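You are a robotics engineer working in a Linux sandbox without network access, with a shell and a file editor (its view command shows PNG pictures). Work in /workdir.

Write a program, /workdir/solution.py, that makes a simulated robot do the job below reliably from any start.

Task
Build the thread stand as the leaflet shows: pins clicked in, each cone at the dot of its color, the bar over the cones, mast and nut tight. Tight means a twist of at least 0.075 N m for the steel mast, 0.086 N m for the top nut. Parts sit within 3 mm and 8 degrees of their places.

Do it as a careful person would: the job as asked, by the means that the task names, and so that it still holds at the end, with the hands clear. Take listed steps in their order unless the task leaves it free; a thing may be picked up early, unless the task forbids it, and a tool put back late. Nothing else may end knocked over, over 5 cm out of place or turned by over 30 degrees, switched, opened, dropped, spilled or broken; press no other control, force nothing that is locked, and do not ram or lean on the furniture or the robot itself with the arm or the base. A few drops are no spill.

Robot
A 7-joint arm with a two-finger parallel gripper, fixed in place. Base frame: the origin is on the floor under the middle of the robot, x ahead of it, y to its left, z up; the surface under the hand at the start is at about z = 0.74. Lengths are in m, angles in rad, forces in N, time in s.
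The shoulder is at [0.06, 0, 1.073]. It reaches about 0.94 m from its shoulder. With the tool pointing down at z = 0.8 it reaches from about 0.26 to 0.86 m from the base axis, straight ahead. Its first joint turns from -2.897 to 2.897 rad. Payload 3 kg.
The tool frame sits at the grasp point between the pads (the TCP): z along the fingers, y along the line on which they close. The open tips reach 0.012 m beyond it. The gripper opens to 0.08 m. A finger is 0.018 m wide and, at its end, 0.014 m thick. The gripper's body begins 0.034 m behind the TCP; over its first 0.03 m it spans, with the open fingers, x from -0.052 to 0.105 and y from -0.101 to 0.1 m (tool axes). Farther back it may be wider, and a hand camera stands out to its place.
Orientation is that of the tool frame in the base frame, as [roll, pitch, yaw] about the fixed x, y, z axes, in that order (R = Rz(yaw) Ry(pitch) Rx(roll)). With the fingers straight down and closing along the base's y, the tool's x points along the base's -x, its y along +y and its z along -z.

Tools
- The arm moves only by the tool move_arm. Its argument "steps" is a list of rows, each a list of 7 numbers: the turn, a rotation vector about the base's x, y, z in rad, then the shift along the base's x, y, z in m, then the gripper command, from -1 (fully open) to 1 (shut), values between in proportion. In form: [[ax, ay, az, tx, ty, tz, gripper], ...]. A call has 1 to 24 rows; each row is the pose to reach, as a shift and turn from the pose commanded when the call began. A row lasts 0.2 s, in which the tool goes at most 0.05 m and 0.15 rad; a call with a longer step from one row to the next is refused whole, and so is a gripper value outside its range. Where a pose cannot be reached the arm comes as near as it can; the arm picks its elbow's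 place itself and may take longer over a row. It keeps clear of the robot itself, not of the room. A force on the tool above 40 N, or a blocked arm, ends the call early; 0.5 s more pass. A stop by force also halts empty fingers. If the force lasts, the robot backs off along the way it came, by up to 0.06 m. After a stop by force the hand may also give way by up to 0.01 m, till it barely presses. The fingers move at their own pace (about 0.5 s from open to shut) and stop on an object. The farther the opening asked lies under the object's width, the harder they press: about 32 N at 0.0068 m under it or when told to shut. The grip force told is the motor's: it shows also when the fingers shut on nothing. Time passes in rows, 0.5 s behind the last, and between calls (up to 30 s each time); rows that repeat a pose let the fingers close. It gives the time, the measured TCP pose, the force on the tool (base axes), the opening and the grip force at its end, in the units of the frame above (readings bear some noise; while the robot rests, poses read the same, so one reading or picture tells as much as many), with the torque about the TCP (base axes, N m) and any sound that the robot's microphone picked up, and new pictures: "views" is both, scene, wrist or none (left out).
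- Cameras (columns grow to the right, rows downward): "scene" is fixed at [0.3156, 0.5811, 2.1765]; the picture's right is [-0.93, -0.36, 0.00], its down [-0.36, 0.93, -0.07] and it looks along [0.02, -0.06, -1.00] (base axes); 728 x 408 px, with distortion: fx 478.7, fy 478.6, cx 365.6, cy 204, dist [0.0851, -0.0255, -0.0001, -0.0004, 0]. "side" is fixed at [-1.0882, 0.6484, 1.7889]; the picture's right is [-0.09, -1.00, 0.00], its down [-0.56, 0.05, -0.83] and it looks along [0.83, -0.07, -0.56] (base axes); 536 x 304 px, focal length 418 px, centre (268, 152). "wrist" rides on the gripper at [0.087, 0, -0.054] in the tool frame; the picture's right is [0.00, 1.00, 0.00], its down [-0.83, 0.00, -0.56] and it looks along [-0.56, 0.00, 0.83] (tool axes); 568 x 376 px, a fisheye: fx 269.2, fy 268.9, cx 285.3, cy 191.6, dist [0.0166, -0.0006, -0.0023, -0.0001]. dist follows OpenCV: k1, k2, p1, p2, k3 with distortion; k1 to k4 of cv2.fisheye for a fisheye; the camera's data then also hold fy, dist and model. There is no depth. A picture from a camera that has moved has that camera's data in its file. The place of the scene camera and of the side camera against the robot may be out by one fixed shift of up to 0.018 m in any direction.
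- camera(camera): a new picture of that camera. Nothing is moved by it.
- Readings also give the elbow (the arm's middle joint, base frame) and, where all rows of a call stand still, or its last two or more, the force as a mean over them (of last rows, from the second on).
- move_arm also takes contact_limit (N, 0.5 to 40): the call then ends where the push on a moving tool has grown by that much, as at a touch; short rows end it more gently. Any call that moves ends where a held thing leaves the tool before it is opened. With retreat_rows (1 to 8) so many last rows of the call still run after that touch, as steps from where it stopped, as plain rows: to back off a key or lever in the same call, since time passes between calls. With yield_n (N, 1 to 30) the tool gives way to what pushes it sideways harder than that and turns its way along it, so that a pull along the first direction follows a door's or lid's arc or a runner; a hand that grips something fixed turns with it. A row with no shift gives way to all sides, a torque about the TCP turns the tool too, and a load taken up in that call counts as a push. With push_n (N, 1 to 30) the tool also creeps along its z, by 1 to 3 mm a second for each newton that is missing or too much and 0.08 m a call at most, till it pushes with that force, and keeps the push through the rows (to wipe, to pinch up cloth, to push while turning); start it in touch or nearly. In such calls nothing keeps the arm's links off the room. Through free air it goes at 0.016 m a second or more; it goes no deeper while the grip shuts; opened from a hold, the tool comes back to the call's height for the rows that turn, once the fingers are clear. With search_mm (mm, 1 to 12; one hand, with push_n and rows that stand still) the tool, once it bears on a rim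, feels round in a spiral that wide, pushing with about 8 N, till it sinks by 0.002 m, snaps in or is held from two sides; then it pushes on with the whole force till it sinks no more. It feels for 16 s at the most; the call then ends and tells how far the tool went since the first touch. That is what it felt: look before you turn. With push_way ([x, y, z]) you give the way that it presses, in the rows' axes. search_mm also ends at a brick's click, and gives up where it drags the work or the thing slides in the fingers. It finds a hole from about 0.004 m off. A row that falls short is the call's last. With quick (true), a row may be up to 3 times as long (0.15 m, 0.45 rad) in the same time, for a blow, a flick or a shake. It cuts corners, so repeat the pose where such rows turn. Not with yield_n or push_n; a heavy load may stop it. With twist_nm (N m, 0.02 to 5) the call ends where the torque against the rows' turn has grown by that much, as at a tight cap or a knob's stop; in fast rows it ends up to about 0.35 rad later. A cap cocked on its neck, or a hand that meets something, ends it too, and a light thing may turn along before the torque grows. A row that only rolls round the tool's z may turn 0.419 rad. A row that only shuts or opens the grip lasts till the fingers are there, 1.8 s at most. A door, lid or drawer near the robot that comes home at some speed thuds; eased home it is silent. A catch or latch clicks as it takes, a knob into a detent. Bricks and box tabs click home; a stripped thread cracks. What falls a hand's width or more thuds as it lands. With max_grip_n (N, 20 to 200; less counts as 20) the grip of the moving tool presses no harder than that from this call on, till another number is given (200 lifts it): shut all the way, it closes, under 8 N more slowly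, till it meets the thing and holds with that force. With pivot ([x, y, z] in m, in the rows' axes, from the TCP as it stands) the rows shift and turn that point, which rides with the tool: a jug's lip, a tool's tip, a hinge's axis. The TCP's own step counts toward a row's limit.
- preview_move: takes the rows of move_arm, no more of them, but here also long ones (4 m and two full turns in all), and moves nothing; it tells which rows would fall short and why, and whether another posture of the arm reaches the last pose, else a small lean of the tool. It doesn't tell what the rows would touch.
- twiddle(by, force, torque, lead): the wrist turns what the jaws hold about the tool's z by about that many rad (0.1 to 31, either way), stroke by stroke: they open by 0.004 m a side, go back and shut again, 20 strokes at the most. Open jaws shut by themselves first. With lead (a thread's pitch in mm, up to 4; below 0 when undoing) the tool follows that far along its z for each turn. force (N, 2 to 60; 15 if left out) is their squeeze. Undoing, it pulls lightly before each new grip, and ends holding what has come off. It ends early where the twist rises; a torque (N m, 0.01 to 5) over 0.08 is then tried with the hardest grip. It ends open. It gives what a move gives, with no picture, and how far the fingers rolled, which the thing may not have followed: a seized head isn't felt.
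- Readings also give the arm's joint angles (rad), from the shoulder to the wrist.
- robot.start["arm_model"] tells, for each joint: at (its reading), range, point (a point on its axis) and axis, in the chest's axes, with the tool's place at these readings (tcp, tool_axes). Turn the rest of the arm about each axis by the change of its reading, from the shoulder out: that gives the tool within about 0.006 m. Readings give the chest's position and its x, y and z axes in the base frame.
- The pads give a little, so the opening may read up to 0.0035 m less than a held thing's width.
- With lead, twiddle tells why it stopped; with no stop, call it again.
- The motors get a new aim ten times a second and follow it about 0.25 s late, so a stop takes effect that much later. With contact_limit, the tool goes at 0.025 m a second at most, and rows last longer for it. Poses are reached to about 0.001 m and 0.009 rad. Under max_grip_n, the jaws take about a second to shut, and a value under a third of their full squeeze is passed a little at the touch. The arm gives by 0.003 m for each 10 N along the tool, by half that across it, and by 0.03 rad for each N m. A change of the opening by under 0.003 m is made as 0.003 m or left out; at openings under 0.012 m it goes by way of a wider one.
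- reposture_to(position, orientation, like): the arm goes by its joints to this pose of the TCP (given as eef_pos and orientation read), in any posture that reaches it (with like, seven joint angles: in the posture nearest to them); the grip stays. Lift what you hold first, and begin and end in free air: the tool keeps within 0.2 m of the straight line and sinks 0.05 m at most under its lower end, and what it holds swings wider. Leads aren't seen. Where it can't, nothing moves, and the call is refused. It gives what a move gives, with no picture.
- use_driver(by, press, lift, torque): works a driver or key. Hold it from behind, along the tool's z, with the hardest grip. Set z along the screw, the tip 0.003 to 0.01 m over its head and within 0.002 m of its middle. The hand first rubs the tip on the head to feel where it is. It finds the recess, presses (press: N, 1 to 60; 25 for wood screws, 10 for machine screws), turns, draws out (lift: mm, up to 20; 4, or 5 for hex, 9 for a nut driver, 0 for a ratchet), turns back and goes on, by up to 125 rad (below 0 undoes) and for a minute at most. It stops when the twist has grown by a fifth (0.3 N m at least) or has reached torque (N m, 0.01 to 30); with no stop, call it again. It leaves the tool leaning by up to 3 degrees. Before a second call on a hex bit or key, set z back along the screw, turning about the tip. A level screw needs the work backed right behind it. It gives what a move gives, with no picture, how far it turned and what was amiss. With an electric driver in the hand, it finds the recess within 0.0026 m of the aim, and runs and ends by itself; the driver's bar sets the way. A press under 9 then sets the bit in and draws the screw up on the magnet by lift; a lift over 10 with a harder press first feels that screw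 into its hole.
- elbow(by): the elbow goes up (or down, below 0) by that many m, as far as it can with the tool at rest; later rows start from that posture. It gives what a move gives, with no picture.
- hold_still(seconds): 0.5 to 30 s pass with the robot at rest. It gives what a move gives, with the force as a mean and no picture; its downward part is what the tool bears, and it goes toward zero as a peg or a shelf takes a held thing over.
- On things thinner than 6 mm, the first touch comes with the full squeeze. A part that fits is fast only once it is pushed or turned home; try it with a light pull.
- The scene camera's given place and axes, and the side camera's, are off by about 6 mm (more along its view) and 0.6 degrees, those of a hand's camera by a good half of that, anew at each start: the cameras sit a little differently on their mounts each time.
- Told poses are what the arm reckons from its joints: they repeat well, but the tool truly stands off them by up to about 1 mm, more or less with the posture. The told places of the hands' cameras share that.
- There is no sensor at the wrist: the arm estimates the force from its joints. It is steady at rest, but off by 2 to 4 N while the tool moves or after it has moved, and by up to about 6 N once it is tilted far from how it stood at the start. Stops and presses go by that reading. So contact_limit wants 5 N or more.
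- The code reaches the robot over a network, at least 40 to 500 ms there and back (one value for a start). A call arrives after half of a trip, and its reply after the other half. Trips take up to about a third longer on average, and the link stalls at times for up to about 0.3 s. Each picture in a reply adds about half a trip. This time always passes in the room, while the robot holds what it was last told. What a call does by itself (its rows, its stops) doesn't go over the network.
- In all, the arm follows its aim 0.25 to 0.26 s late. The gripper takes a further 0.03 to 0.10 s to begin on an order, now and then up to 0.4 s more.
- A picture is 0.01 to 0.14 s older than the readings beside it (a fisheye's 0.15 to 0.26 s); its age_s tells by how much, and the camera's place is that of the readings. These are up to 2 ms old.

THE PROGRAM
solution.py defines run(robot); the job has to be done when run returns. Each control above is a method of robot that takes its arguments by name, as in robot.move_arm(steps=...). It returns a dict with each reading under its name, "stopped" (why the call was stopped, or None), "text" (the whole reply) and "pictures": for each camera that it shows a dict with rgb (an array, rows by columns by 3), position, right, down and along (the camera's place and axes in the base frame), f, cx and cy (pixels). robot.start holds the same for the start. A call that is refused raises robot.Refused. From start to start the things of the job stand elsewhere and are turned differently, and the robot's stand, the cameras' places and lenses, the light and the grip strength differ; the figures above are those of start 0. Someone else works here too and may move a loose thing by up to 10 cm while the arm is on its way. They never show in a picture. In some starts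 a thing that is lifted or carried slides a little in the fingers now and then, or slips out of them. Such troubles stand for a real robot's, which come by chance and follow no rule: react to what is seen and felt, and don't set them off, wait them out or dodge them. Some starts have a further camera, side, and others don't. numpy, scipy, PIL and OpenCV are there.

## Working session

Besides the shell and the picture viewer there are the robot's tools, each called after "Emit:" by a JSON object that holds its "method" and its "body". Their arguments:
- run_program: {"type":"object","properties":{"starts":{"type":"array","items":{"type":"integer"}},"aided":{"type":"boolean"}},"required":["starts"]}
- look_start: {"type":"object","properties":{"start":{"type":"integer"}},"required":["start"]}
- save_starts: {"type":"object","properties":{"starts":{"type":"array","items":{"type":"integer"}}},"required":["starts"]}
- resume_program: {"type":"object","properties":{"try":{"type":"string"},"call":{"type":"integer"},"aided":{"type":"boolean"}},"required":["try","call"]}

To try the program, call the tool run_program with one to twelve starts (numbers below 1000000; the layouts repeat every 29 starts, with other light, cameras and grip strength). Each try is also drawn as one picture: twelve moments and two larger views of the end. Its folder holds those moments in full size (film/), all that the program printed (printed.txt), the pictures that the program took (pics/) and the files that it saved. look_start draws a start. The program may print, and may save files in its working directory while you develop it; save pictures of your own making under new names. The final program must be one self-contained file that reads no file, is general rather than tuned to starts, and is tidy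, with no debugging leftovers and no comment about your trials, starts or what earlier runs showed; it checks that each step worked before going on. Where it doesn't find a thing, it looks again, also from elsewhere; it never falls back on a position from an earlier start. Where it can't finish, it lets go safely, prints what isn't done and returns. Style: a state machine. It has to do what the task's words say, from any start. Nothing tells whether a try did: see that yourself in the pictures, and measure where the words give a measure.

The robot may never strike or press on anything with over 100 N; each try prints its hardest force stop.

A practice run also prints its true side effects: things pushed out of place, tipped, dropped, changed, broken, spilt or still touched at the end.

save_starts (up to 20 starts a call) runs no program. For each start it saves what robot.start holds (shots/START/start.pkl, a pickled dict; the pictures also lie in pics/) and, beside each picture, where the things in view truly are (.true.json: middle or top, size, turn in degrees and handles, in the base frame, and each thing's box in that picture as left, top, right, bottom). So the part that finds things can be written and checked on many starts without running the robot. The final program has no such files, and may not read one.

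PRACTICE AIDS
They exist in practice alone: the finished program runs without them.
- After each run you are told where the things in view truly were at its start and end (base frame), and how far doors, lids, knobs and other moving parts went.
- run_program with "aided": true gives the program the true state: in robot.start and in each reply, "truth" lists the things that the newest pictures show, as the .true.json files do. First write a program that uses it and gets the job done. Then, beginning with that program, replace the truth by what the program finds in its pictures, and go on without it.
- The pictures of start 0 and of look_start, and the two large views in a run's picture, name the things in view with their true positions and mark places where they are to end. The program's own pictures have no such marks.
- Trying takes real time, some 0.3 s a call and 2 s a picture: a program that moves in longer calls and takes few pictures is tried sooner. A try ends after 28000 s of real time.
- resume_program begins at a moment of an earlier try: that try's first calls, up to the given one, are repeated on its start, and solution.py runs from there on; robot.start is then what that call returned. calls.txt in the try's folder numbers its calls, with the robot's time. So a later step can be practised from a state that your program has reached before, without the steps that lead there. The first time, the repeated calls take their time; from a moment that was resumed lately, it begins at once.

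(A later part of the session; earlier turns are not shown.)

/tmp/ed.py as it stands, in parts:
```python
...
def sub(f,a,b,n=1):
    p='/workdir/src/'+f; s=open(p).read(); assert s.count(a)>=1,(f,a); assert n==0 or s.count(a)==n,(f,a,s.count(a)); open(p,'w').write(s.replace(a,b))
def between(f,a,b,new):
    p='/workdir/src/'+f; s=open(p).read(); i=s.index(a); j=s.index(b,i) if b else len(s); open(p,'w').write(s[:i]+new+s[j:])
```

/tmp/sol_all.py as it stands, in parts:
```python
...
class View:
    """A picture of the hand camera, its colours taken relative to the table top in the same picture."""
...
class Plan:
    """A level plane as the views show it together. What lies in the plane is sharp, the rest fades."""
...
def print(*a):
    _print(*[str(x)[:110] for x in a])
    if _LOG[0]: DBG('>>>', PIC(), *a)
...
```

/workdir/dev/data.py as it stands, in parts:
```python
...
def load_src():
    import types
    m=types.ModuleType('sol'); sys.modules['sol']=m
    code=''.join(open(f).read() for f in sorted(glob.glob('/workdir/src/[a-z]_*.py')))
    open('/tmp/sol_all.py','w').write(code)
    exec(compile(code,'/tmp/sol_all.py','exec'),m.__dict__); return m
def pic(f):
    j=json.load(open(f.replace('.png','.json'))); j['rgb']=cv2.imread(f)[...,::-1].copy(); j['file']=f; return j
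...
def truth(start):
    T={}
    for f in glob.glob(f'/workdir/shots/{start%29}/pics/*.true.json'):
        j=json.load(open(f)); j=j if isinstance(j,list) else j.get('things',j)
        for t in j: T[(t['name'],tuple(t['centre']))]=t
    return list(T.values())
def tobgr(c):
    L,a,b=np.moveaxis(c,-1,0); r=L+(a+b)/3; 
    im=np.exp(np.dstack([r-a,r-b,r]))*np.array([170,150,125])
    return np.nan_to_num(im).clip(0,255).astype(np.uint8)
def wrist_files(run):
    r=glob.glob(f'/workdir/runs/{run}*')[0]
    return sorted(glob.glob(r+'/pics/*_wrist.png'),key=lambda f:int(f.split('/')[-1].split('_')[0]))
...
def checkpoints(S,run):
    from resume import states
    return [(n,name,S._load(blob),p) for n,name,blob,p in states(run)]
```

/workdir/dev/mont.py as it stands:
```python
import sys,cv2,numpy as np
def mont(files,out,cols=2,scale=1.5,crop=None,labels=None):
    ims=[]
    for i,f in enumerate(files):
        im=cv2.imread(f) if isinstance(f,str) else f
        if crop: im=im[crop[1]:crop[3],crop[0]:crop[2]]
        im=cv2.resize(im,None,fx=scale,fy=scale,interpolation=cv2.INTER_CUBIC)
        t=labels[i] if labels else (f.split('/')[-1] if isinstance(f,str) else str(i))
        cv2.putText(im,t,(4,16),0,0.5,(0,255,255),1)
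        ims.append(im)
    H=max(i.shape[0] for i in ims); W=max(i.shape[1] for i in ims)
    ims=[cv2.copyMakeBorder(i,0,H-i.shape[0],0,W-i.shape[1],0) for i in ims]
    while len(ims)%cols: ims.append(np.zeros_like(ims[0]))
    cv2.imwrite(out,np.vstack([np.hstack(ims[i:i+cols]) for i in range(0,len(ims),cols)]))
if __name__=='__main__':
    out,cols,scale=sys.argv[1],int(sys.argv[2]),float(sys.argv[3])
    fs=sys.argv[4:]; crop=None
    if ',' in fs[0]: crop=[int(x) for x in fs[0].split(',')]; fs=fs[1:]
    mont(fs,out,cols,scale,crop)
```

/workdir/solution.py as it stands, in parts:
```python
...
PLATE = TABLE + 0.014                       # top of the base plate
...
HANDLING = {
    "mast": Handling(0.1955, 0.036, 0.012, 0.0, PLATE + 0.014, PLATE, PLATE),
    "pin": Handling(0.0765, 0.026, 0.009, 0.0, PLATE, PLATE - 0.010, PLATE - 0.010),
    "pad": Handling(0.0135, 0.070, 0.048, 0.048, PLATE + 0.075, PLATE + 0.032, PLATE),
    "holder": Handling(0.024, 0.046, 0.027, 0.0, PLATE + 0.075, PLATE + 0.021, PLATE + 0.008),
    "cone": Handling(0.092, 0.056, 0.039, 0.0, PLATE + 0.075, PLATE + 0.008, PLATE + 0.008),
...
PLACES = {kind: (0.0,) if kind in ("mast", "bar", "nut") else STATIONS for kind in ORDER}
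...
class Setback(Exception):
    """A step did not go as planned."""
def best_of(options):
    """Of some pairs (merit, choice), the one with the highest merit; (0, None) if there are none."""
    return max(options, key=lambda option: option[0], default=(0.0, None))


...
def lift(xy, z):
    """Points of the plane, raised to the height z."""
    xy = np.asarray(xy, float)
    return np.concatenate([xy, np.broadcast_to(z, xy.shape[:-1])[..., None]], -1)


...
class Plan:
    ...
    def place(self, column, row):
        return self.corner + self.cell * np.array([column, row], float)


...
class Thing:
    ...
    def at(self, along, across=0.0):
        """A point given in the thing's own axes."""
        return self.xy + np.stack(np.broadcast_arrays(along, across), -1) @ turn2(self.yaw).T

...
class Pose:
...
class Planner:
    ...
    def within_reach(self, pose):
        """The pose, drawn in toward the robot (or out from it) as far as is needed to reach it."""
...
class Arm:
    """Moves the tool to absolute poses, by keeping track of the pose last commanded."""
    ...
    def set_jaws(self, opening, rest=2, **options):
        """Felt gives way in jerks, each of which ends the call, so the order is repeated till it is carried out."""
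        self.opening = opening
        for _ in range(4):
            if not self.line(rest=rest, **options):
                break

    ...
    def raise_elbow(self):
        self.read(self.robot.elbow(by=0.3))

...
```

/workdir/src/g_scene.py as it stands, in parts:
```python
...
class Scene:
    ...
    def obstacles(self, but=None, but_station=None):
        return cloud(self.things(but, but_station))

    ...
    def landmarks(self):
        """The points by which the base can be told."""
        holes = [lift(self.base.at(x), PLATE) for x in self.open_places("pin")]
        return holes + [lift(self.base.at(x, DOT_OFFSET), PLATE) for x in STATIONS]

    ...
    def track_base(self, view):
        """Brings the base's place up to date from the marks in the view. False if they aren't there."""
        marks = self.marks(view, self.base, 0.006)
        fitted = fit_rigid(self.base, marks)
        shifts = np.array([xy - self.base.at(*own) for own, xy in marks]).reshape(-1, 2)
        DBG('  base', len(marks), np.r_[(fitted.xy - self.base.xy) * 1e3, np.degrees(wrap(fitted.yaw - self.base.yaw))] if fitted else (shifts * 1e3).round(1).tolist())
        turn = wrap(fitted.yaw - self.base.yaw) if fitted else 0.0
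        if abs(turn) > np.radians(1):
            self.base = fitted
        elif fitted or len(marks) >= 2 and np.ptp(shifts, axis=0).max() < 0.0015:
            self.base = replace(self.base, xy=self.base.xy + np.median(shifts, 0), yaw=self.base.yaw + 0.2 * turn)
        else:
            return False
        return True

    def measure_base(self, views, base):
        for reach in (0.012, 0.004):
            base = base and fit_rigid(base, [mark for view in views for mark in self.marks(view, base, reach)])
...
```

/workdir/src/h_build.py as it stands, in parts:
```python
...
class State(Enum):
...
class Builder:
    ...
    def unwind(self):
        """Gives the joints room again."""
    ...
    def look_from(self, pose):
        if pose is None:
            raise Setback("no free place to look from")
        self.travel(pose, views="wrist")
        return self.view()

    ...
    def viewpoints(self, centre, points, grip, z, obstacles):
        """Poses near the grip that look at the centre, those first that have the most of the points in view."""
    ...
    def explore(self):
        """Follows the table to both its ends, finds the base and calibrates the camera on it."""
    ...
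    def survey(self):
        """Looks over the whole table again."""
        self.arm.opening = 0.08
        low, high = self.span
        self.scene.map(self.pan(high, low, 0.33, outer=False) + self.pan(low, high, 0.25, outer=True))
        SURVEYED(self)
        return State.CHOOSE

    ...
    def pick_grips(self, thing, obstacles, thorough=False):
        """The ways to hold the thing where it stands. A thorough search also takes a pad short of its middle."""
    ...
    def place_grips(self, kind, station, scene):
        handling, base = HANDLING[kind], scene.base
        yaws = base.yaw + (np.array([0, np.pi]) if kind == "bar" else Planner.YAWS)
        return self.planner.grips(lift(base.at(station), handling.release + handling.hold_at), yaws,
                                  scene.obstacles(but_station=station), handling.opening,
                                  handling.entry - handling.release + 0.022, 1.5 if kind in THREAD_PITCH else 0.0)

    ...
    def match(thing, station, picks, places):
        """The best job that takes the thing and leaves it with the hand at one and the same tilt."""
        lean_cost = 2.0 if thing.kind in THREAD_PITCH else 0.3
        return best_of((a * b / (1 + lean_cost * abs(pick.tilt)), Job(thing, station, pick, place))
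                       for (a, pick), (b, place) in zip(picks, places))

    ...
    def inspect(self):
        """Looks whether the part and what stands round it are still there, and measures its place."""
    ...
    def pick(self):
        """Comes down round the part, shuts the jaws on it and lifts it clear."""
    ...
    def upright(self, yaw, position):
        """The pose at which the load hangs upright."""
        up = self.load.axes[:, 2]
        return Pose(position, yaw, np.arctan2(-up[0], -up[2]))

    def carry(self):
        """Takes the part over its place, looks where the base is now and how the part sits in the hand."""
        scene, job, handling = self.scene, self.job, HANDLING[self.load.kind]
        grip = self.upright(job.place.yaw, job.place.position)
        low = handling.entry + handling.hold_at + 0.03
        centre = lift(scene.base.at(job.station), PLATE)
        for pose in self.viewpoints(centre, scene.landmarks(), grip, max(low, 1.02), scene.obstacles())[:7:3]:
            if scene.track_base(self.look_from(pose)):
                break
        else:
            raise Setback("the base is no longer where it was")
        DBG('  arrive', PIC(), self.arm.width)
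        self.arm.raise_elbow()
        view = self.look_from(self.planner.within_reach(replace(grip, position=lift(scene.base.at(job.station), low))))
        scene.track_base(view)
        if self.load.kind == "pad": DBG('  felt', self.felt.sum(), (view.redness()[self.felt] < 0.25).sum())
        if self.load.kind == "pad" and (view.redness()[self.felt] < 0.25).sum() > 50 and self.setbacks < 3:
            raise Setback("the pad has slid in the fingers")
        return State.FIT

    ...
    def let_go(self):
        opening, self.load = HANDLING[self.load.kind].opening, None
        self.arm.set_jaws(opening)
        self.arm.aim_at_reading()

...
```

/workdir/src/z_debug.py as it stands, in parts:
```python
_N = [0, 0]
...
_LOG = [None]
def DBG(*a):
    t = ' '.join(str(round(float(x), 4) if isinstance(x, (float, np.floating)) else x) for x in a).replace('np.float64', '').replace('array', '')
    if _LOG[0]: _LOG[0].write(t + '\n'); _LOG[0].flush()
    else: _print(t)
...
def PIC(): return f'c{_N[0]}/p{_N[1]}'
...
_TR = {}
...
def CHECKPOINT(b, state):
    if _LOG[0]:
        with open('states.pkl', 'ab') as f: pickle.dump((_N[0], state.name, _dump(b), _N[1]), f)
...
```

```bash
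cd /workdir && cat src/z_debug.py; cat dev/resume.py dev/data.py dev/brief.py dev/pv.py dev/ed.py; ls; ls dev
```

```text
_N = [0, 0]
np.set_printoptions(precision=2, suppress=True, linewidth=200)
_LOG = [None]
def DBG(*a):
    t = ' '.join(str(round(float(x), 4) if isinstance(x, (float, np.floating)) else x) for x in a).replace('np.float64', '').replace('array', '')
    if _LOG[0]: _LOG[0].write(t + '\n'); _LOG[0].flush()
    else: _print(t)
import builtins
_print = builtins.print
def print(*a):
    _print(*[str(x)[:110] for x in a])
    if _LOG[0]: DBG('>>>', PIC(), *a)
def PIC(): return f'c{_N[0]}/p{_N[1]}'
def SWIVEL(b):
    q = b.arm.reply['joint angles']; pose = b.arm.pose; po = b.planner.posture(pose)
    if po is None: return 'unreach'
    line = unit(po.wrist - b.planner.shoulder); e = np.array(b.arm.reply['elbow']) - b.planner.shoulder
    up = unit(UP - line * line[2]); return 'swivel %.0f' % np.degrees(np.arctan2(e @ np.cross(up, line), e @ up))
class _Counting:
    def __init__(s, r): s.r = r; s.start = r.start; s.Refused = getattr(r, 'Refused', Exception)
    def __getattr__(s, n):
        f = getattr(s.r, n)
        def g(**k):
            _N[0] += 1
            o = f(**k)
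            _N[1] += 'wrist' in (o.get('pictures') or {})
            if 'out of reach' in o['text'] and n != 'elbow': DBG('   !!', _N[0], n, 'out of reach', o['joint angles'])
            if 'left the tool' in o['text'] and 'contact_limit' in k: DBG('   !!', _N[0], n, 'left tool in touch move')
            if _N[0] >= _UNTIL: raise _Stop()
            if o.get('heard') and o['heard'] != 'snap' or o.get('stopped') and 'contact_limit' not in k and 'push_n' not in k and n == 'move_arm': DBG('   !!', _N[0], n, o.get('heard'), o.get('stopped'))
            for t in o.get('truth') or []:
                if t['name'] in ('spool pin',):
                    key = (round(t['centre'][0] / 0.02), round(t['centre'][1] / 0.02)); val = (t['centre'][2], round(t['tilt']))
                    if _TR.get(key) != val: _TR[key] = val; DBG('   **', PIC(), t['name'], t['centre'], t['tilt'], t.get('foot_top_z'))
            return o
        return g
_TR = {}
import pickle, sys, types, io, base64, zlib
_CL = [Scene, Thing, Pose, Load, Job, Planner, Arm, Builder, State]
class _P(pickle.Pickler):
    def persistent_id(s, o):
        if isinstance(o, type) and o in _CL: return o.__name__
        if isinstance(o, State): return 'State.' + o.name
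        if isinstance(o, (_Counting, View)): return 'None'
    def reducer_override(s, o):
        if type(o) in _CL and not isinstance(o, State):
            d = dict(o.__dict__)
            if type(o) is Arm: d['reply'] = {k: v for k, v in d['reply'].items() if k != 'pictures'}
            return (object.__new__, (type(o),), d)
        return NotImplemented
class _U(pickle.Unpickler):
    def persistent_load(s, p): return eval(p)
def _dump(o):
    f = io.BytesIO(); _P(f).dump(o); return f.getvalue()
def _load(b): return _U(io.BytesIO(b)).load()
def CHECKPOINT(b, state):
    if _LOG[0]:
        with open('states.pkl', 'ab') as f: pickle.dump((_N[0], state.name, _dump(b), _N[1]), f)
_RESUME = None
_UNTIL = 1e9
class _Stop(Exception): pass
def run(robot):
    try: _run(robot)
    except _Stop: pass
def _run(robot):
    _LOG[0] = open('debug.txt', 'w')
    r = _Counting(robot)
    if _RESUME is None:
        return Builder(r).run()
    n, name, blob, p = pickle.loads(zlib.decompress(base64.b64decode(_RESUME)))
    b = _load(blob); b.arm.robot = r; b.arm.reply = robot.start; _N[0] = n
    if 'EXPERIMENT' in globals(): return EXPERIMENT(b)
    b.run(State[name])

def SURVEYED(b):
    c = b.scene
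    DBG('survey', PIC(), *[f"{t.kind[:4]}({t.xy[0]:.3f},{t.xy[1]:.3f}" + (f",{np.degrees(t.yaw):.0f})" if t.yaw else f",z{t.foot:.3f})" if t.foot > 0.741 else ")") for t in c.things()[:3] + c.loose])
def CHOSEN(b, merit):
    j = b.job; az = b.planner.polar
    DBG(f'== {j.thing.kind} {j.station} from {j.thing.xy.round(3)} r {az(j.thing.xy)[0]:.2f} tilt {np.degrees(j.pick.tilt):.0f} merit {merit:.2f} rel {np.degrees(wrap(j.pick.yaw - az(j.thing.xy)[1])):.0f} -> {np.degrees(wrap(j.place.yaw - az(j.place.position)[1])):.0f}', j.place.position[:2] if j.station is None else '')
# usage: resume.py RUN [CALL [STATE] [experiment.py]] : builds solution.py that goes on from that checkpoint
import sys,pickle,glob,base64,zlib,subprocess
def states(run):
    f=open(glob.glob(f'/workdir/runs/{run}*')[0]+'/states.pkl','rb'); L=[]
    while True:
        try: L.append(pickle.load(f))
        except EOFError: return L
if __name__=='__main__':
    L=states(sys.argv[1])
    if len(sys.argv)<3: print(' '.join(f'{n}:{s[:4]}' for n,s,_,_ in L)); sys.exit()
    c=int(sys.argv[2]); want=[a for a in sys.argv[3:] if a.isupper()]
    item=[x for x in L if x[0]<=c and (not want or x[1]==want[0])][-1]
    subprocess.run('/workdir/dev/build.sh')
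    with open('/workdir/solution.py','a') as f:
        f.write('\n_RESUME = %r\n'%base64.b64encode(zlib.compress(pickle.dumps(item))))
        for a in sys.argv[3:]:
            if a.startswith('until='): f.write(f'_UNTIL = {a[6:]}\n')
            if a.endswith('.py'): f.write(open(a).read())
    print('resume at call',item[0],item[1])
import sys,glob,json,pickle,cv2,numpy as np
sys.path.insert(0,'/workdir/dev')
from mont import mont
def load_src():
    import types
    m=types.ModuleType('sol'); sys.modules['sol']=m
    code=''.join(open(f).read() for f in sorted(glob.glob('/workdir/src/[a-z]_*.py')))
    open('/tmp/sol_all.py','w').write(code)
    exec(compile(code,'/tmp/sol_all.py','exec'),m.__dict__); return m
def pic(f):
    j=json.load(open(f.replace('.png','.json'))); j['rgb']=cv2.imread(f)[...,::-1].copy(); j['file']=f; return j
def pics(run,cam='wrist'):
    return [pic(f) for f in sorted(glob.glob(f'/workdir/runs/{run}/pics/*_{cam}.png'))]
def truth(start):
    T={}
    for f in glob.glob(f'/workdir/shots/{start%29}/pics/*.true.json'):
        j=json.load(open(f)); j=j if isinstance(j,list) else j.get('things',j)
        for t in j: T[(t['name'],tuple(t['centre']))]=t
    return list(T.values())
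def tobgr(c):
    L,a,b=np.moveaxis(c,-1,0); r=L+(a+b)/3; 
    im=np.exp(np.dstack([r-a,r-b,r]))*np.array([170,150,125])
    return np.nan_to_num(im).clip(0,255).astype(np.uint8)
def wrist_files(run):
    r=glob.glob(f'/workdir/runs/{run}*')[0]
    return sorted(glob.glob(r+'/pics/*_wrist.png'),key=lambda f:int(f.split('/')[-1].split('_')[0]))
def replay(S,run,n=None,survey=True):
    """Builder after explore+survey from a run's pictures"""
    import re
    r=glob.glob(f'/workdir/runs/{run}*')[0]; st=int(r.split('start')[-1])
    if n is None: n=int(re.search(r'views (\d+)',open((glob.glob(r+'/debug.txt')+[r+'/printed.txt'])[0]).read()).group(1))
    class R: pass
    F=wrist_files(run); rb=R(); rb.start=pickle.load(open(f'/workdir/shots/{st%29}/start.pkl','rb')); rb.start['pictures']['wrist']=pic(F[0]); B=S.Builder(rb)
    P=[pic(f) for f in F[1:n+1]]; B.table=np.median([S.table_colour(p) for p in P[:6]],0)
    V=[S.View(p,B.mount,B.table) for p in P]
    B.mount,B.base=S.calibrate(V,B.find_base(V),np.zeros(6))
    B.white=S.plate_colour(V,B.base,0.09,0.03); B.dots={x:S.plate_colour(V,B.base,x,-0.04)-B.white for x in S.STATIONS}; B.views=V; B.V=V
    B.get=lambda i:S.View(pic(F[i]),B.mount,B.table)
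    if survey: B.survey()
    return B
def checkpoints(S,run):
    from resume import states
    return [(n,name,S._load(blob),p) for n,name,blob,p in states(run)]
# usage: brief.py RUNPREFIX... : the noteworthy lines of debug.txt
import sys,glob,re
for pre in sys.argv[1:]:
  for r in sorted(glob.glob(f'/workdir/runs/{pre}*')):
    print('---',r.split('/')[-1]); job=''; shown=False; lastjob=None; n=0
    for l in open(r+'/debug.txt'):
        l=l.rstrip()
        if l.startswith('=='):
            job=l; shown=' None ' in l
            if shown: print(job[3:90])
            continue
        if 'held thing left' in l and 'pad' in job and l.strip().startswith('!!'): continue
        if re.match(r'\s*(>>>|!!|search|lost|\*\* (?!unwo)|touch|dragged|there False)',l) or 'skew' in l and abs(float(l.split()[-1]))>2.5:
            if not shown and job: print(job[3:70]); shown=True
            n=n+1 if job==lastjob else 0; lastjob=job
            if n<9 or "built" in l or "Not done" in l: print("  ",l.strip()[:115])
            last=l
# usage: pv.py run cols scale [crop] idx...   (idx = n-th wrist picture)
import sys,glob; sys.path.insert(0,'/workdir/dev')
from mont import mont
r=glob.glob(f'/workdir/runs/{sys.argv[1]}*')[0]; F=sorted(glob.glob(r+'/pics/*_wrist.png'),key=lambda f:int(f.split('/')[-1].split('_')[0]))
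a=sys.argv[4:]; crop=None
if ',' in a[0]: crop=[int(x) for x in a[0].split(',')]; a=a[1:]
mont([F[int(i)] for i in a],'/workdir/v/a.png',int(sys.argv[2]),float(sys.argv[3]),crop,labels=a)
import re
def sub(f,a,b,n=1):
    p='/workdir/src/'+f; s=open(p).read(); assert s.count(a)>=1,(f,a); assert n==0 or s.count(a)==n,(f,a,s.count(a)); open(p,'w').write(s.replace(a,b))
def between(f,a,b,new):
    p='/workdir/src/'+f; s=open(p).read(); i=s.index(a); j=s.index(b,i) if b else len(s); open(p,'w').write(s[:i]+new+s[j:])
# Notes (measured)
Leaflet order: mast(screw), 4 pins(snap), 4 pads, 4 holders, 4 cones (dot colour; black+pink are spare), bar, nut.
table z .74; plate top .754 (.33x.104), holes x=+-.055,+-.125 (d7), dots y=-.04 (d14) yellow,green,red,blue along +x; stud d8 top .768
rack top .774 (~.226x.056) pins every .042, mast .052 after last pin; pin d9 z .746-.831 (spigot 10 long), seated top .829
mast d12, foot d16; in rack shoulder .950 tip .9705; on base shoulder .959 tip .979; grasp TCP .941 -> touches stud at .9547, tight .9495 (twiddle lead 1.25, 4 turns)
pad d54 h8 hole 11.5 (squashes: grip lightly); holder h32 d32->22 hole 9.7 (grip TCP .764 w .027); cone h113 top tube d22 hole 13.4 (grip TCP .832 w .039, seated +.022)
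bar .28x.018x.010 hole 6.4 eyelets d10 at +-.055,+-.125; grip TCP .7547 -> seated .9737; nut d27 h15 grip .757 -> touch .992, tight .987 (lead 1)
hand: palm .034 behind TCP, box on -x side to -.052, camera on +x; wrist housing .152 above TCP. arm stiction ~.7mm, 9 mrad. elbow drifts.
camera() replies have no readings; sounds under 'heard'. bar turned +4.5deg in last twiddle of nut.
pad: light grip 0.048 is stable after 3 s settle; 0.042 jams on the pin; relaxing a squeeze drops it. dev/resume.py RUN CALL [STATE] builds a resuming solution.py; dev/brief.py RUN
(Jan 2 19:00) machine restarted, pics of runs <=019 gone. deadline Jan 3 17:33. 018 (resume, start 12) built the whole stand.
019 findings: 28: 124 N hit in explore's calibration looks; 19: pose after twiddle outside roll model; 3: pin lost on lift, false 'rack gone';
pad/bar 'did not go down' (3,11,25,27); 25 nut; 4: pad missed pin unnoticed; 0,27: no base marks with load; 0,11 far pads
dev
old_src
pics
runs
shots
solution.py
src
start0
tab.py
tab2.py
v
P6.pkl
baryaw.py
brief.py
build.sh
cal0.npy
calib0.py
colstat.py
data.py
draw.py
dry.py
ed.py
handview.py
lib0.py
meas.py
meas2.py
mont.py
pv.py
resume.py
show.sh
```

```bash
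cd /workdir && python3 - <<'E'
import sys; sys.path.insert(0,'dev')
from data import *
S=load_src()
for run in ('031_start5','031_start13'):
    C=checkpoints(S,run); print(run,[(n,s[:4],p) for n,s,b,p in C][:22])
E
ls runs | tail -12; cat dev/build.sh; python3 -c "
import pickle; s=pickle.load(open('/workdir/shots/0/start.pkl','rb')); print(s['arm_model']['range'])"; cat shots/0/pics/*wrist.true.json | head -c 1500
```

```text
031_start5 [(0, 'EXPL', 0), (22, 'CHOO', 19), (22, 'INSP', 19), (26, 'PICK', 21), (34, 'CARR', 23), (38, 'FIT', 25), (45, 'TIGH', 25), (55, 'VERI', 25), (56, 'CHOO', 26), (56, 'INSP', 26), (60, 'PICK', 28), (68, 'CARR', 30), (71, 'RECO', 31), (75, 'SURV', 31), (92, 'CHOO', 48), (92, 'INSP', 48), (97, 'PICK', 50), (105, 'CARR', 52), (109, 'FIT', 54), (119, 'VERI', 54), (120, 'CHOO', 55), (120, 'INSP', 55)]
031_start13 [(0, 'EXPL', 0), (21, 'CHOO', 19), (21, 'INSP', 19), (25, 'PICK', 21), (33, 'SET_', 23), (42, 'CHOO', 23), (42, 'INSP', 23), (46, 'PICK', 25), (54, 'SET_', 27), (64, 'CHOO', 27), (64, 'INSP', 27), (68, 'PICK', 29), (76, 'CARR', 31), (78, 'RECO', 31), (82, 'SURV', 31), (100, 'CHOO', 48), (100, 'RECO', 48), (103, 'SURV', 48), (122, 'CHOO', 67), (122, 'RECO', 67), (125, 'SURV', 67), (140, 'CHOO', 82)]
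027_start11
027_start13
027_start2
027_start5
028_start2
029_start2
030_start11
031_start0
031_start11
031_start13
031_start2
031_start5
#!/bin/bash
cd /workdir; cat src/[a-z]_*.py > solution.py; python3 -c "import ast;ast.parse(open('solution.py').read())" && wc -l solution.py
[[-2.86234, 2.86234], [-1.72788, 1.72788], [-2.86234, 2.86234], [0.10472, 3.03687], [-2.86234, 2.86234], [-0.57596, 3.12414], [-3.64774, 2.07694]]
{"time_s": 0.0, "things": [{"name": "thread stand base", "centre": [0.347, 0.417, 0.754], "size": [0.33, 0.104, 0.028], "yaw": -45.0, "tilt": 0, "foot_top_z": [0.74, 0.768], "box": [212, 45, 446, 253]}, {"name": "felt pad", "centre": [-0.074, 0.639, 0.744], "size": [0.054, 0.054, 0.008], "yaw": -48.0, "tilt": 0, "foot_top_z": [0.74, 0.748]}, {"name": "cone holder", "centre": [0.05, 0.542, 0.756], "size": [0.032, 0.032, 0.032], "yaw": 140.0, "tilt": 0, "foot_top_z": [0.74, 0.772], "box": [411, -90, 476, -37]}, {"name": "yellow thread cone", "centre": [0.559, 0.147, 0.796], "size": [0.051, 0.051, 0.113], "yaw": 98.0, "tilt": 0, "foot_top_z": [0.74, 0.853], "box": [134, 257, 179, 303]}, {"name": "felt pad", "centre": [0.181, 0.844, 0.744], "size": [0.054, 0.054, 0.008], "yaw": 111.0, "tilt": 0, "foot_top_z": [0.74, 0.748], "box": [557, 62, 588, 111]}, {"name": "cone holder", "centre": [0.204, 0.412, 0.756], "size": [0.032, 0.032, 0.032], "yaw": 162.0, "tilt": 0, "foot_top_z": [0.74, 0.772], "box": [305, 34, 336, 64]}, {"name": "green thread cone", "centre": [0.536, 0.288, 0.796], "size": [0.051, 0.051, 0.113], "yaw": 7.0, "tilt": 0, "foot_top_z": [0.74, 0.853], "box": [209, 254, 251, 327]}, {"name": "felt pad", "centre": [0.383, 0.526, 0.744], "size": [0.054, 0.054, 0.008], "yaw": -90.0, "tilt": 0, "foot_top_z": [0.74, 0.748], "box": [375, 173, 413, 209]},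 {"name": "cone holder", "centre": [0.526, 0.39, 0.756], "size": [0.032, 0.032, 0.032], "yaw": 87.0, "tilt": 0, "foot_top_z":
```

```bash
cd /workdir && python3 - <<'E'
import sys; sys.path.insert(0,'dev')
from data import *
S=load_src()
ims=[]
for run,(a,b) in (('031_start5',(32,49)),('031_start13',(32,49))):
    C=checkpoints(S,run); B=[c for c in C if c[3]==48][0][2]; sc=B.scene
    F=wrist_files(run); V=[S.View(pic(f),sc.mount,sc.table) for f in F[a:b]]
    P=S.Plan(V,0.7585,0.001)
    im=tobgr(P.colours); 
    c=((sc.base.xy-P.corner)/P.cell).astype(int)
    ims.append(im[c[1]-250:c[1]+250,c[0]-250:c[0]+250][::-1])
cv2.imwrite('v/a.png',np.hstack(ims))
E
python3 dev/brief.py 031_start5 031_start13 | head -30
```

```text
--- 031_start5
pin -0.055 from [0.25 0.69] r 0.71 tilt -30 merit 0.72 rel -115 -> 
   !! 70 move_arm thud stopped in row 7: the held thing left the tool; the commanded pose is now the measured one
   >>> c71/p31 carry: the pin slipped out of the fingers
   ** unwind [ 0.69  0.69  0.57  1.27 -0.13  1.76  0.45]
pin 0.125 from [0.15 0.77] r 0.77 tilt 4 merit 0.96 rel 17 -> 38
   >>> c172/p69 choose: no pin is to be seen
   ** unwind [ 1.06 -0.03 -0.27  2.16 -0.01  1.01 -0.68]
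   >>> c193/p86 choose: no pin is to be seen
   ** unwind [ 1.56  0.64  0.12  1.02 -0.07  1.49  0.02]
   >>> c215/p105 choose: no pin is to be seen
   ** unwind [ 1.76  0.63 -0.21  1.04  0.12  1.48 -0.05]
   >>> c233/p120 choose: no pin is to be seen
   ** unwind [ 1.76  0.64 -0.21  1.02  0.13  1.5  -0.05]
   >>> c253/p137 choose: no pin is to be seen
   >>> c338/p207 Not done: 1 x pin, 4 x pad, 4 x holder, 4 x cone, 1 x bar, 1 x nut
--- 031_start13
holder None from [0.67 0.46] r 0.76 tilt 4 merit 0.95 rel 18 -> 5 [0.59 0.53]
holder None from [0.78 0.35] r 0.80 tilt 4 merit 0.45 rel 9 -> 13 [0.58 0.27]
mast 0.0 from [0.27 0.76] r 0.78 tilt 4 merit 0.81 rel 15 -> 18
   !! 77 move_arm thud stopped in row 20: the held thing left the tool; the commanded pose is now the measured one
   >>> c78/p31 carry: the mast slipped out of the fingers
   ** unwind [ 0.81  0.31 -0.01  1.69  0.03  1.07 -0.34]
   >>> c100/p48 choose: no mast is to be seen
   ** unwind [ 1.5   0.63  0.11  1.03 -0.05  1.49  0.02]
   >>> c122/p67 choose: no mast is to be seen
   ** unwind [ 1.72  0.64 -0.26  1.03  0.15  1.49 -0.07]
   >>> c140/p82 choose: no mast is to be seen
   ** unwind [ 1.73  0.65 -0.28  1.02  0.17  1.49 -0.08]
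   >>> c245/p169 Not done: 1 x mast, 4 x pin, 4 x pad, 4 x holder, 4 x cone, 1 x bar, 1 x nut
```

View /workdir/v/a.png

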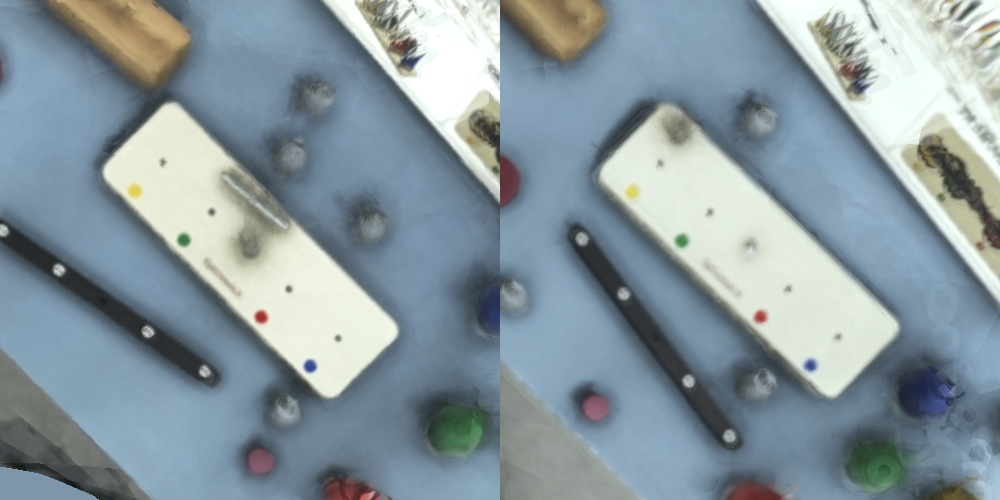

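```bash
cd /workdir && python3 - <<'E'
import sys; sys.path.insert(0,'dev')
from ed import *
between('h_build.py','    def carry(self):','        if self.load.kind == "pad": DBG','''    def hover(self, xy, z, yaw):
        """Brings the load's underside over xy at the height z, upright, and looks."""
        pose = self.upright(yaw, None)
        return self.look_from(self.planner.within_reach(replace(pose, position=lift(xy, z) - pose.axes @ self.load.foot)))

    def carry(self):
        """Takes the part over its place, looks where the base is now and how the part sits in the hand."""
        scene, job = self.scene, self.job
        low = HANDLING[self.load.kind].entry + 0.03
        view = self.hover(scene.base.at(job.station), low, job.place.yaw)
        if not scene.track_base(view):
            grip = Pose(self.arm.position, job.place.yaw, self.arm.pose.tilt)
            poses = self.viewpoints(lift(scene.base.at(job.station), PLATE), scene.landmarks(), grip,
                                    max(grip.position[2], 1.02), scene.obstacles())
            if not any(scene.track_base(self.look_from(pose)) for pose in poses[:7:3]):
                raise Setback("the base is no longer where it was")
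            view = self.hover(scene.base.at(job.station), low, job.place.yaw)
        DBG('  arrive', PIC(), self.arm.width)
        self.arm.raise_elbow()
''')
sub('g_scene.py','''        else:
            return False
        return True

    def measure_base''','''        else:
            return len(marks) == 1 and np.linalg.norm(shifts) < 0.0015
        return True

    def measure_base''')
sub('z_debug.py','''            _N[0] += 1
            o = f(**k)
''','''            _N[0] += 1
            if n == 'move_arm' and _DROP[0] is not None and len(k['steps']) > _DROP[0]:
                j, _DROP[0] = _DROP[0], None
                rows = [list(r) for r in k['steps'][:j + 3]]; shut = rows[0][6]
                rows += [list(rows[-1]) for _ in range(j + 3 - len(rows))]
                for r in rows[j:]: r[6] = 1 - _DROP[1] / 0.04
                o = f(steps=rows, views='none'); DBG('   ** DROP', PIC(), o.get('heard'), o['eef_pos'])
                o = f(steps=[[0, 0, 0, 0, 0, 0, shut]] * 3, views='none'); _N[0] += 1
                o['stopped'] = 'the held thing left the tool'
                return o
            if n == 'move_arm' and _DROP[0] is not None: _DROP[0] -= len(k['steps'])
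            o = f(**k)
            for t in o.get('truth') or []:
                if t['name'] != 'x' and _LOG[0]:
                    with open('truth.jsonl', 'a') as h: h.write(json.dumps([_N[1], t]) + '\\n')
''')
sub('z_debug.py','''            for t in o.get('truth') or []:
                if t['name'] in ('spool pin',):
                    key = (round(t['centre'][0] / 0.02), round(t['centre'][1] / 0.02)); val = (t['centre'][2], round(t['tilt']))
                    if _TR.get(key) != val: _TR[key] = val; DBG('   **', PIC(), t['name'], t['centre'], t['tilt'], t.get('foot_top_z'))
''','')
sub('z_debug.py','_TR = {}\n','''_DROP = [None, 0.0]
_DROPS = {}     # (kind, n-th carry) -> share of the way
_CARRIES = {}
import json
_hover, _follow = Builder.hover, Arm.follow
def _hover2(b, *a):
    key = (b.load.kind, _CARRIES.get(b.load.kind, 0))
    if getattr(b.load, 'seen', None) is None:
        b.load.seen = True; _CARRIES[key[0]] = key[1] + 1
        if key in _DROPS: b.arm.share = _DROPS[key]; _DROP[1] = HANDLING[key[0]].opening
    return _hover(b, *a)
def _follow2(arm, legs, **k):
    share = arm.__dict__.pop('share', None)
    if share is not None: _DROP[0] = int(share * sum(len(l) // 2 + 2 for l in legs if len(l) > 1))
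    return _follow(arm, legs, **k)
Builder.hover, Arm.follow = _hover2, _follow2
''')
sub('z_debug.py','''    if _RESUME is None:
        return Builder(r).run()
''','''    if 'SETUP' in globals(): SETUP(robot)
    if _RESUME is None:
        return EXPERIMENT(Builder(r)) if 'EXPERIMENT' in globals() else Builder(r).run()
''')
E
cat > dev/exp_drop.py <<'E'

def EXPERIMENT(b):
    rng = np.random.default_rng(int(abs(b.arm.position).sum() * 1e6) % 100000)
    b.explore()
    sc = b.scene
    for kind in ("mast", "pin", "pin", "holder", "cone", "pad", "nut"):
        try:
            x = rng.choice(PLACES[kind]); places = b.place_grips(kind, x, sc)
            things = [t for t in sc.loose if t.kind == kind]
            merit, b.job = best_of(b.match(t, x, b.pick_grips(t, sc.obstacles(but=t)), places) for t in things[:2])
            if not merit: continue
            _DROPS[kind, _CARRIES.get(kind, 0)] = rng.uniform(0.15, 1.0)
            DBG('==', kind, _DROPS)
            b.inspect(); b.pick(); b.carry()
            b.let_go()
        except Setback as e:
            DBG('   setback', e)
            b.load = None
        b.arm.set_jaws(0.08); b.unwind()
    DBG('SURVEY', PIC())
    CHECKPOINT(b, State.SURVEY)
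    b.survey()
    CHECKPOINT(b, State.CHOOSE)
E
dev/build.sh; cat dev/exp_drop.py >> solution.py
```

```text
2083 solution.py
```

Emit:
{"method": "run_program", "body": {"starts": [10,14,15], "aided": true}}

```text
start 10: the program ran to its end; ended at 433 s after 171 calls; force stops 0; side effects: none; picture: runs/032_start10/film.png
truly, at the start (base frame, m): thread stand base middle [0.523, 0.452, 0.754], turned -45.0 degrees; felt pad middle [0.25, 0.461, 0.744], turned 140.0 degrees; cone holder middle [0.281, 0.609, 0.756], turned -51.0 degrees; yellow thread cone middle [0.751, 0.21, 0.796], turned -22.0 degrees; felt pad middle [0.393, 0.417, 0.744], turned -148.0 degrees; cone holder middle [0.709, 0.464, 0.756], turned 0.0 degrees; green thread cone middle [0.655, 0.274, 0.796], turned -101.0 degrees; felt pad middle [0.185, 0.628, 0.744], turned 57.0 degrees; cone holder middle [0.517, 0.318, 0.756], turned -137.0 degrees; red thread cone middle [0.602, 0.143, 0.796], turned -16.0 degrees; felt pad middle [0.448, 0.729, 0.744], turned 121.0 degrees; cone holder middle [0.556, 0.214, 0.756], turned 1.0 degrees; blue thread cone middle [0.759, 0.386, 0.796], turned -158.0 degrees; thread guide bar middle [0.386, 0.333, 0.745], turned -42.0 degrees; spool pin middle [0.412, 0.639, 0.788], turned -45.0 degrees; spool pin middle [0.382, 0.669, 0.788], turned -45.0 degrees
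truly, at the end (base frame, m): thread stand base middle [0.523, 0.452, 0.754], turned -45.0 degrees; felt pad middle [0.299, 0.492, 0.744], turned 133.0 degrees; cone holder middle [0.47, 0.294, 0.753], turned -8.0 degrees; yellow thread cone middle [0.751, 0.21, 0.796], turned -22.0 degrees; felt pad middle [0.393, 0.417, 0.744], turned -148.0 degrees; cone holder middle [0.709, 0.464, 0.756], turned 0.0 degrees; green thread cone middle [0.694, 0.377, 0.762], turned 149.0 degrees; felt pad middle [0.185, 0.628, 0.744], turned 57.0 degrees; cone holder middle [0.517, 0.318, 0.756], turned -137.0 degrees; red thread cone middle [0.602, 0.143, 0.796], turned -16.0 degrees; felt pad middle [0.448, 0.729, 0.744], turned 121.0 degrees; cone holder middle [0.557, 0.216, 0.756], turned 2.0 degrees; blue thread cone middle [0.764, 0.388, 0.796], turned -160.0 degrees; thread guide bar middle [0.386, 0.333, 0.745], turned -42.0 degrees; spool pin middle [0.498, 0.525, 0.759], turned 29.0 degrees; spool pin middle [0.632, 0.385, 0.758], turned -42.0 degrees

start 14: the program ran to its end; ended at 440 s after 156 calls; force stops 0; side effects: none; picture: runs/032_start14/film.png
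truly, at the start (base frame, m): thread stand base middle [0.448, 0.335, 0.754], turned -48.0 degrees; felt pad middle [0.132, 0.495, 0.744], turned -124.0 degrees; cone holder middle [0.569, 0.453, 0.756], turned -82.0 degrees; yellow thread cone middle [0.731, 0.053, 0.796], turned -127.0 degrees; felt pad middle [0.24, 0.478, 0.744], turned -95.0 degrees; cone holder middle [0.346, 0.293, 0.756], turned -93.0 degrees; green thread cone middle [0.627, 0.143, 0.796], turned -70.0 degrees; felt pad middle [0.415, 0.75, 0.744], turned 92.0 degrees; cone holder middle [0.196, 0.391, 0.756], turned -111.0 degrees; red thread cone middle [0.557, 0.098, 0.796], turned 34.0 degrees; felt pad middle [0.181, 0.724, 0.744], turned 138.0 degrees; cone holder middle [0.599, 0.393, 0.756], turned 137.0 degrees; blue thread cone middle [0.692, 0.26, 0.796], turned -16.0 degrees; thread guide bar middle [0.319, 0.233, 0.745], turned -47.0 degrees; spool pin middle [0.454, 0.571, 0.788], turned -31.0 degrees; spool pin middle [0.418, 0.593, 0.788], turned -31.0 degrees
truly, at the end (base frame, m): thread stand base middle [0.448, 0.335, 0.754], turned -48.0 degrees; felt pad middle [0.132, 0.495, 0.744], turned -124.0 degrees; cone holder middle [0.578, 0.469, 0.756], turned -68.0 degrees; yellow thread cone middle [0.731, 0.053, 0.796], turned -127.0 degrees; felt pad middle [0.24, 0.478, 0.744], turned -95.0 degrees; cone holder middle [0.346, 0.293, 0.756], turned -93.0 degrees; green thread cone middle [0.627, 0.143, 0.796], turned -70.0 degrees; felt pad middle [0.415, 0.75, 0.744], turned 92.0 degrees; cone holder middle [0.196, 0.391, 0.756], turned -111.0 degrees; red thread cone middle [0.558, 0.098, 0.796], turned 34.0 degrees; felt pad middle [0.259, 0.637, 0.763],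 turned 137.0 degrees; cone holder middle [0.599, 0.393, 0.756], turned 137.0 degrees; blue thread cone middle [0.606, 0.335, 0.762], turned 58.0 degrees; thread guide bar middle [0.319, 0.233, 0.745], turned -47.0 degrees; spool pin middle [0.554, 0.458, 0.745], turned -120.0 degrees; spool pin middle [0.498, 0.364, 0.745], turned -138.0 degrees

start 15: the program ran to its end; ended at 463 s after 173 calls; force stops 0; side effects: none; picture: runs/032_start15/film.png
truly, at the start (base frame, m): thread stand base middle [0.505, 0.317, 0.754], turned -45.0 degrees; felt pad middle [0.269, 0.436, 0.744], turned 61.0 degrees; cone holder middle [0.317, 0.374, 0.756], turned -126.0 degrees; yellow thread cone middle [0.713, 0.068, 0.796], turned 110.0 degrees; felt pad middle [0.15, 0.646, 0.744], turned -18.0 degrees; cone holder middle [0.202, 0.499, 0.756], turned -35.0 degrees; green thread cone middle [0.635, 0.126, 0.796], turned 105.0 degrees; felt pad middle [0.366, 0.508, 0.744], turned 9.0 degrees; cone holder middle [0.456, 0.213, 0.756], turned -39.0 degrees; red thread cone middle [0.556, 0.035, 0.796], turned -103.0 degrees; felt pad middle [0.313, 0.768, 0.744], turned -45.0 degrees; cone holder middle [0.649, 0.405, 0.756], turned 121.0 degrees; blue thread cone middle [0.755, 0.324, 0.796], turned 63.0 degrees; thread guide bar middle [0.359, 0.217, 0.745], turned -39.0 degrees; spool pin middle [0.465, 0.547, 0.788], turned -60.0 degrees; spool pin middle [0.444, 0.583, 0.788], turned -60.0 degrees
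truly, at the end (base frame, m): thread stand base middle [0.505, 0.317, 0.754], turned -45.0 degrees; felt pad middle [0.361, 0.413, 0.756], turned 55.0 degrees; cone holder middle [0.317, 0.374, 0.756], turned -126.0 degrees; yellow thread cone middle [0.591, 0.243, 0.81], turned 156.0 degrees; felt pad middle [0.15, 0.646, 0.744], turned -18.0 degrees; cone holder middle [0.202, 0.499, 0.756], turned -35.0 degrees; green thread cone middle [0.635, 0.126, 0.796], turned 105.0 degrees; felt pad middle [0.366, 0.508, 0.744], turned 9.0 degrees; cone holder middle [0.456, 0.213, 0.756], turned -39.0 degrees; red thread cone middle [0.556, 0.035, 0.796], turned -103.0 degrees; felt pad middle [0.313, 0.768, 0.744], turned -45.0 degrees; cone holder middle [0.596, 0.39, 0.756], turned 123.0 degrees; blue thread cone middle [0.755, 0.324, 0.796], turned 63.0 degrees; thread guide bar middle [0.359, 0.217, 0.745], turned -39.0 degrees; spool pin middle [0.577, 0.51, 0.745], turned -57.0 degrees; spool pin middle [0.612, 0.473, 0.745], turned -16.0 degrees
```

```bash
cd /workdir && cat > dev/tend.py <<'E'
# last truth of each thing that is not standing plainly on the table
import sys,glob,json
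def last(run):
    r=glob.glob(f'/workdir/runs/{run}*')[0]; L=[json.loads(l) for l in open(r+'/truth.jsonl')]
    n=L[-1][0]; T={}
    for p,t in L:
        if p>n-16: T[(t['name'],round(t['centre'][0]/0.01),round(t['centre'][1]/0.01))]=t
    return list(T.values())
if __name__=='__main__':
  for run in sys.argv[1:]:
    print(run)
    for t in last(run):
        if t['tilt']>1 and 'leaflet' not in t['name'] or abs(t['foot_top_z'][0]-0.74)>0.002 and abs(t['foot_top_z'][0]-0.746)>0.002 or 'mast' in t['name'] or 'nut' in t['name']: print('  ',t['name'],t['centre'],t['size'],'yaw',t['yaw'],'tilt',t['tilt'],t['foot_top_z'])
E
python3 dev/tend.py 032_start10 032_start14 032_start15; grep -h "DROP\|setback\|SURVEY" runs/032_start10/debug.txt | cut -c1-150
python3 - <<'E'
import sys; sys.path.insert(0,'dev')
from data import *
S=load_src()
ims=[]
for run in ('032_start10','032_start14','032_start15'):
    C=checkpoints(S,run); sc=C[-1][2].scene; a,b=C[-2][3]+1,C[-1][3]+1
    F=wrist_files(run); V=[S.View(pic(f),sc.mount,sc.table) for f in F[a:b]]; print(a,b,len(F))
    P=S.Plan(V,0.752,0.001)
    im=tobgr(P.colours); 
    c=((sc.base.xy-P.corner)/P.cell).astype(int)
    ims.append(np.pad(im,((300,300),(300,300),(0,0)))[c[1]:c[1]+660,c[0]-60:c[0]+590][::-1])
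cv2.imwrite('v/a.png',np.hstack(ims))
E
```

```text
032_start10
   cone holder [0.47, 0.294, 0.753] [0.032, 0.032, 0.032] yaw -8.0 tilt 99 [0.733, 0.774]
   green thread cone [0.694, 0.377, 0.762] [0.051, 0.051, 0.113] yaw 149.0 tilt 95 [0.727, 0.797]
   spool pin [0.498, 0.525, 0.759] [0.009, 0.009, 0.085] yaw 29.0 tilt 90 [0.753, 0.764]
   spool pin [0.632, 0.385, 0.758] [0.009, 0.009, 0.085] yaw -42.0 tilt 90 [0.753, 0.764]
032_start14
   felt pad [0.259, 0.637, 0.763] [0.054, 0.054, 0.008] yaw 137.0 tilt 50 [0.738, 0.788]
   blue thread cone [0.606, 0.335, 0.762] [0.051, 0.051, 0.113] yaw 58.0 tilt 95 [0.723, 0.801]
   spool pin [0.554, 0.458, 0.745] [0.009, 0.009, 0.085] yaw -120.0 tilt 90 [0.739, 0.75]
   spool pin [0.498, 0.364, 0.745] [0.009, 0.009, 0.085] yaw -138.0 tilt 90 [0.738, 0.751]
032_start15
   felt pad [0.361, 0.413, 0.756] [0.054, 0.054, 0.008] yaw 55.0 tilt 29 [0.737, 0.775]
   yellow thread cone [0.591, 0.243, 0.81] [0.051, 0.051, 0.113] yaw 156.0 tilt 0 [0.754, 0.867]
   spool pin [0.577, 0.51, 0.745] [0.009, 0.009, 0.085] yaw -57.0 tilt 90 [0.739, 0.75]
   spool pin [0.612, 0.473, 0.745] [0.009, 0.009, 0.085] yaw -16.0 tilt 90 [0.739, 0.75]
   ** DROP c36/p23 thud [0.5238, 0.4522, 1.0639]
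   setback the mast slipped out of the fingers
   ** DROP c56/p27 thud [0.6119, 0.365, 0.8609]
   setback the pin slipped out of the fingers
   ** DROP c75/p31 thud [0.5159, 0.5088, 0.9453]
   setback the pin slipped out of the fingers
   ** DROP c93/p35 thud [0.5631, 0.4136, 0.8915]
   setback the holder slipped out of the fingers
   ** DROP c111/p39 thud [0.6481, 0.2913, 0.96]
   setback the cone slipped out of the fingers
   ** DROP c130/p43 thud [0.3691, 0.5205, 0.8816]
   setback the pad slipped out of the fingers
   ** DROP c149/p47 thud [0.5327, 0.1838, 1.0252]
   setback the nut slipped out of the fingers
SURVEY c155/p47
48 63 63
45 60 60
50 67 67
```

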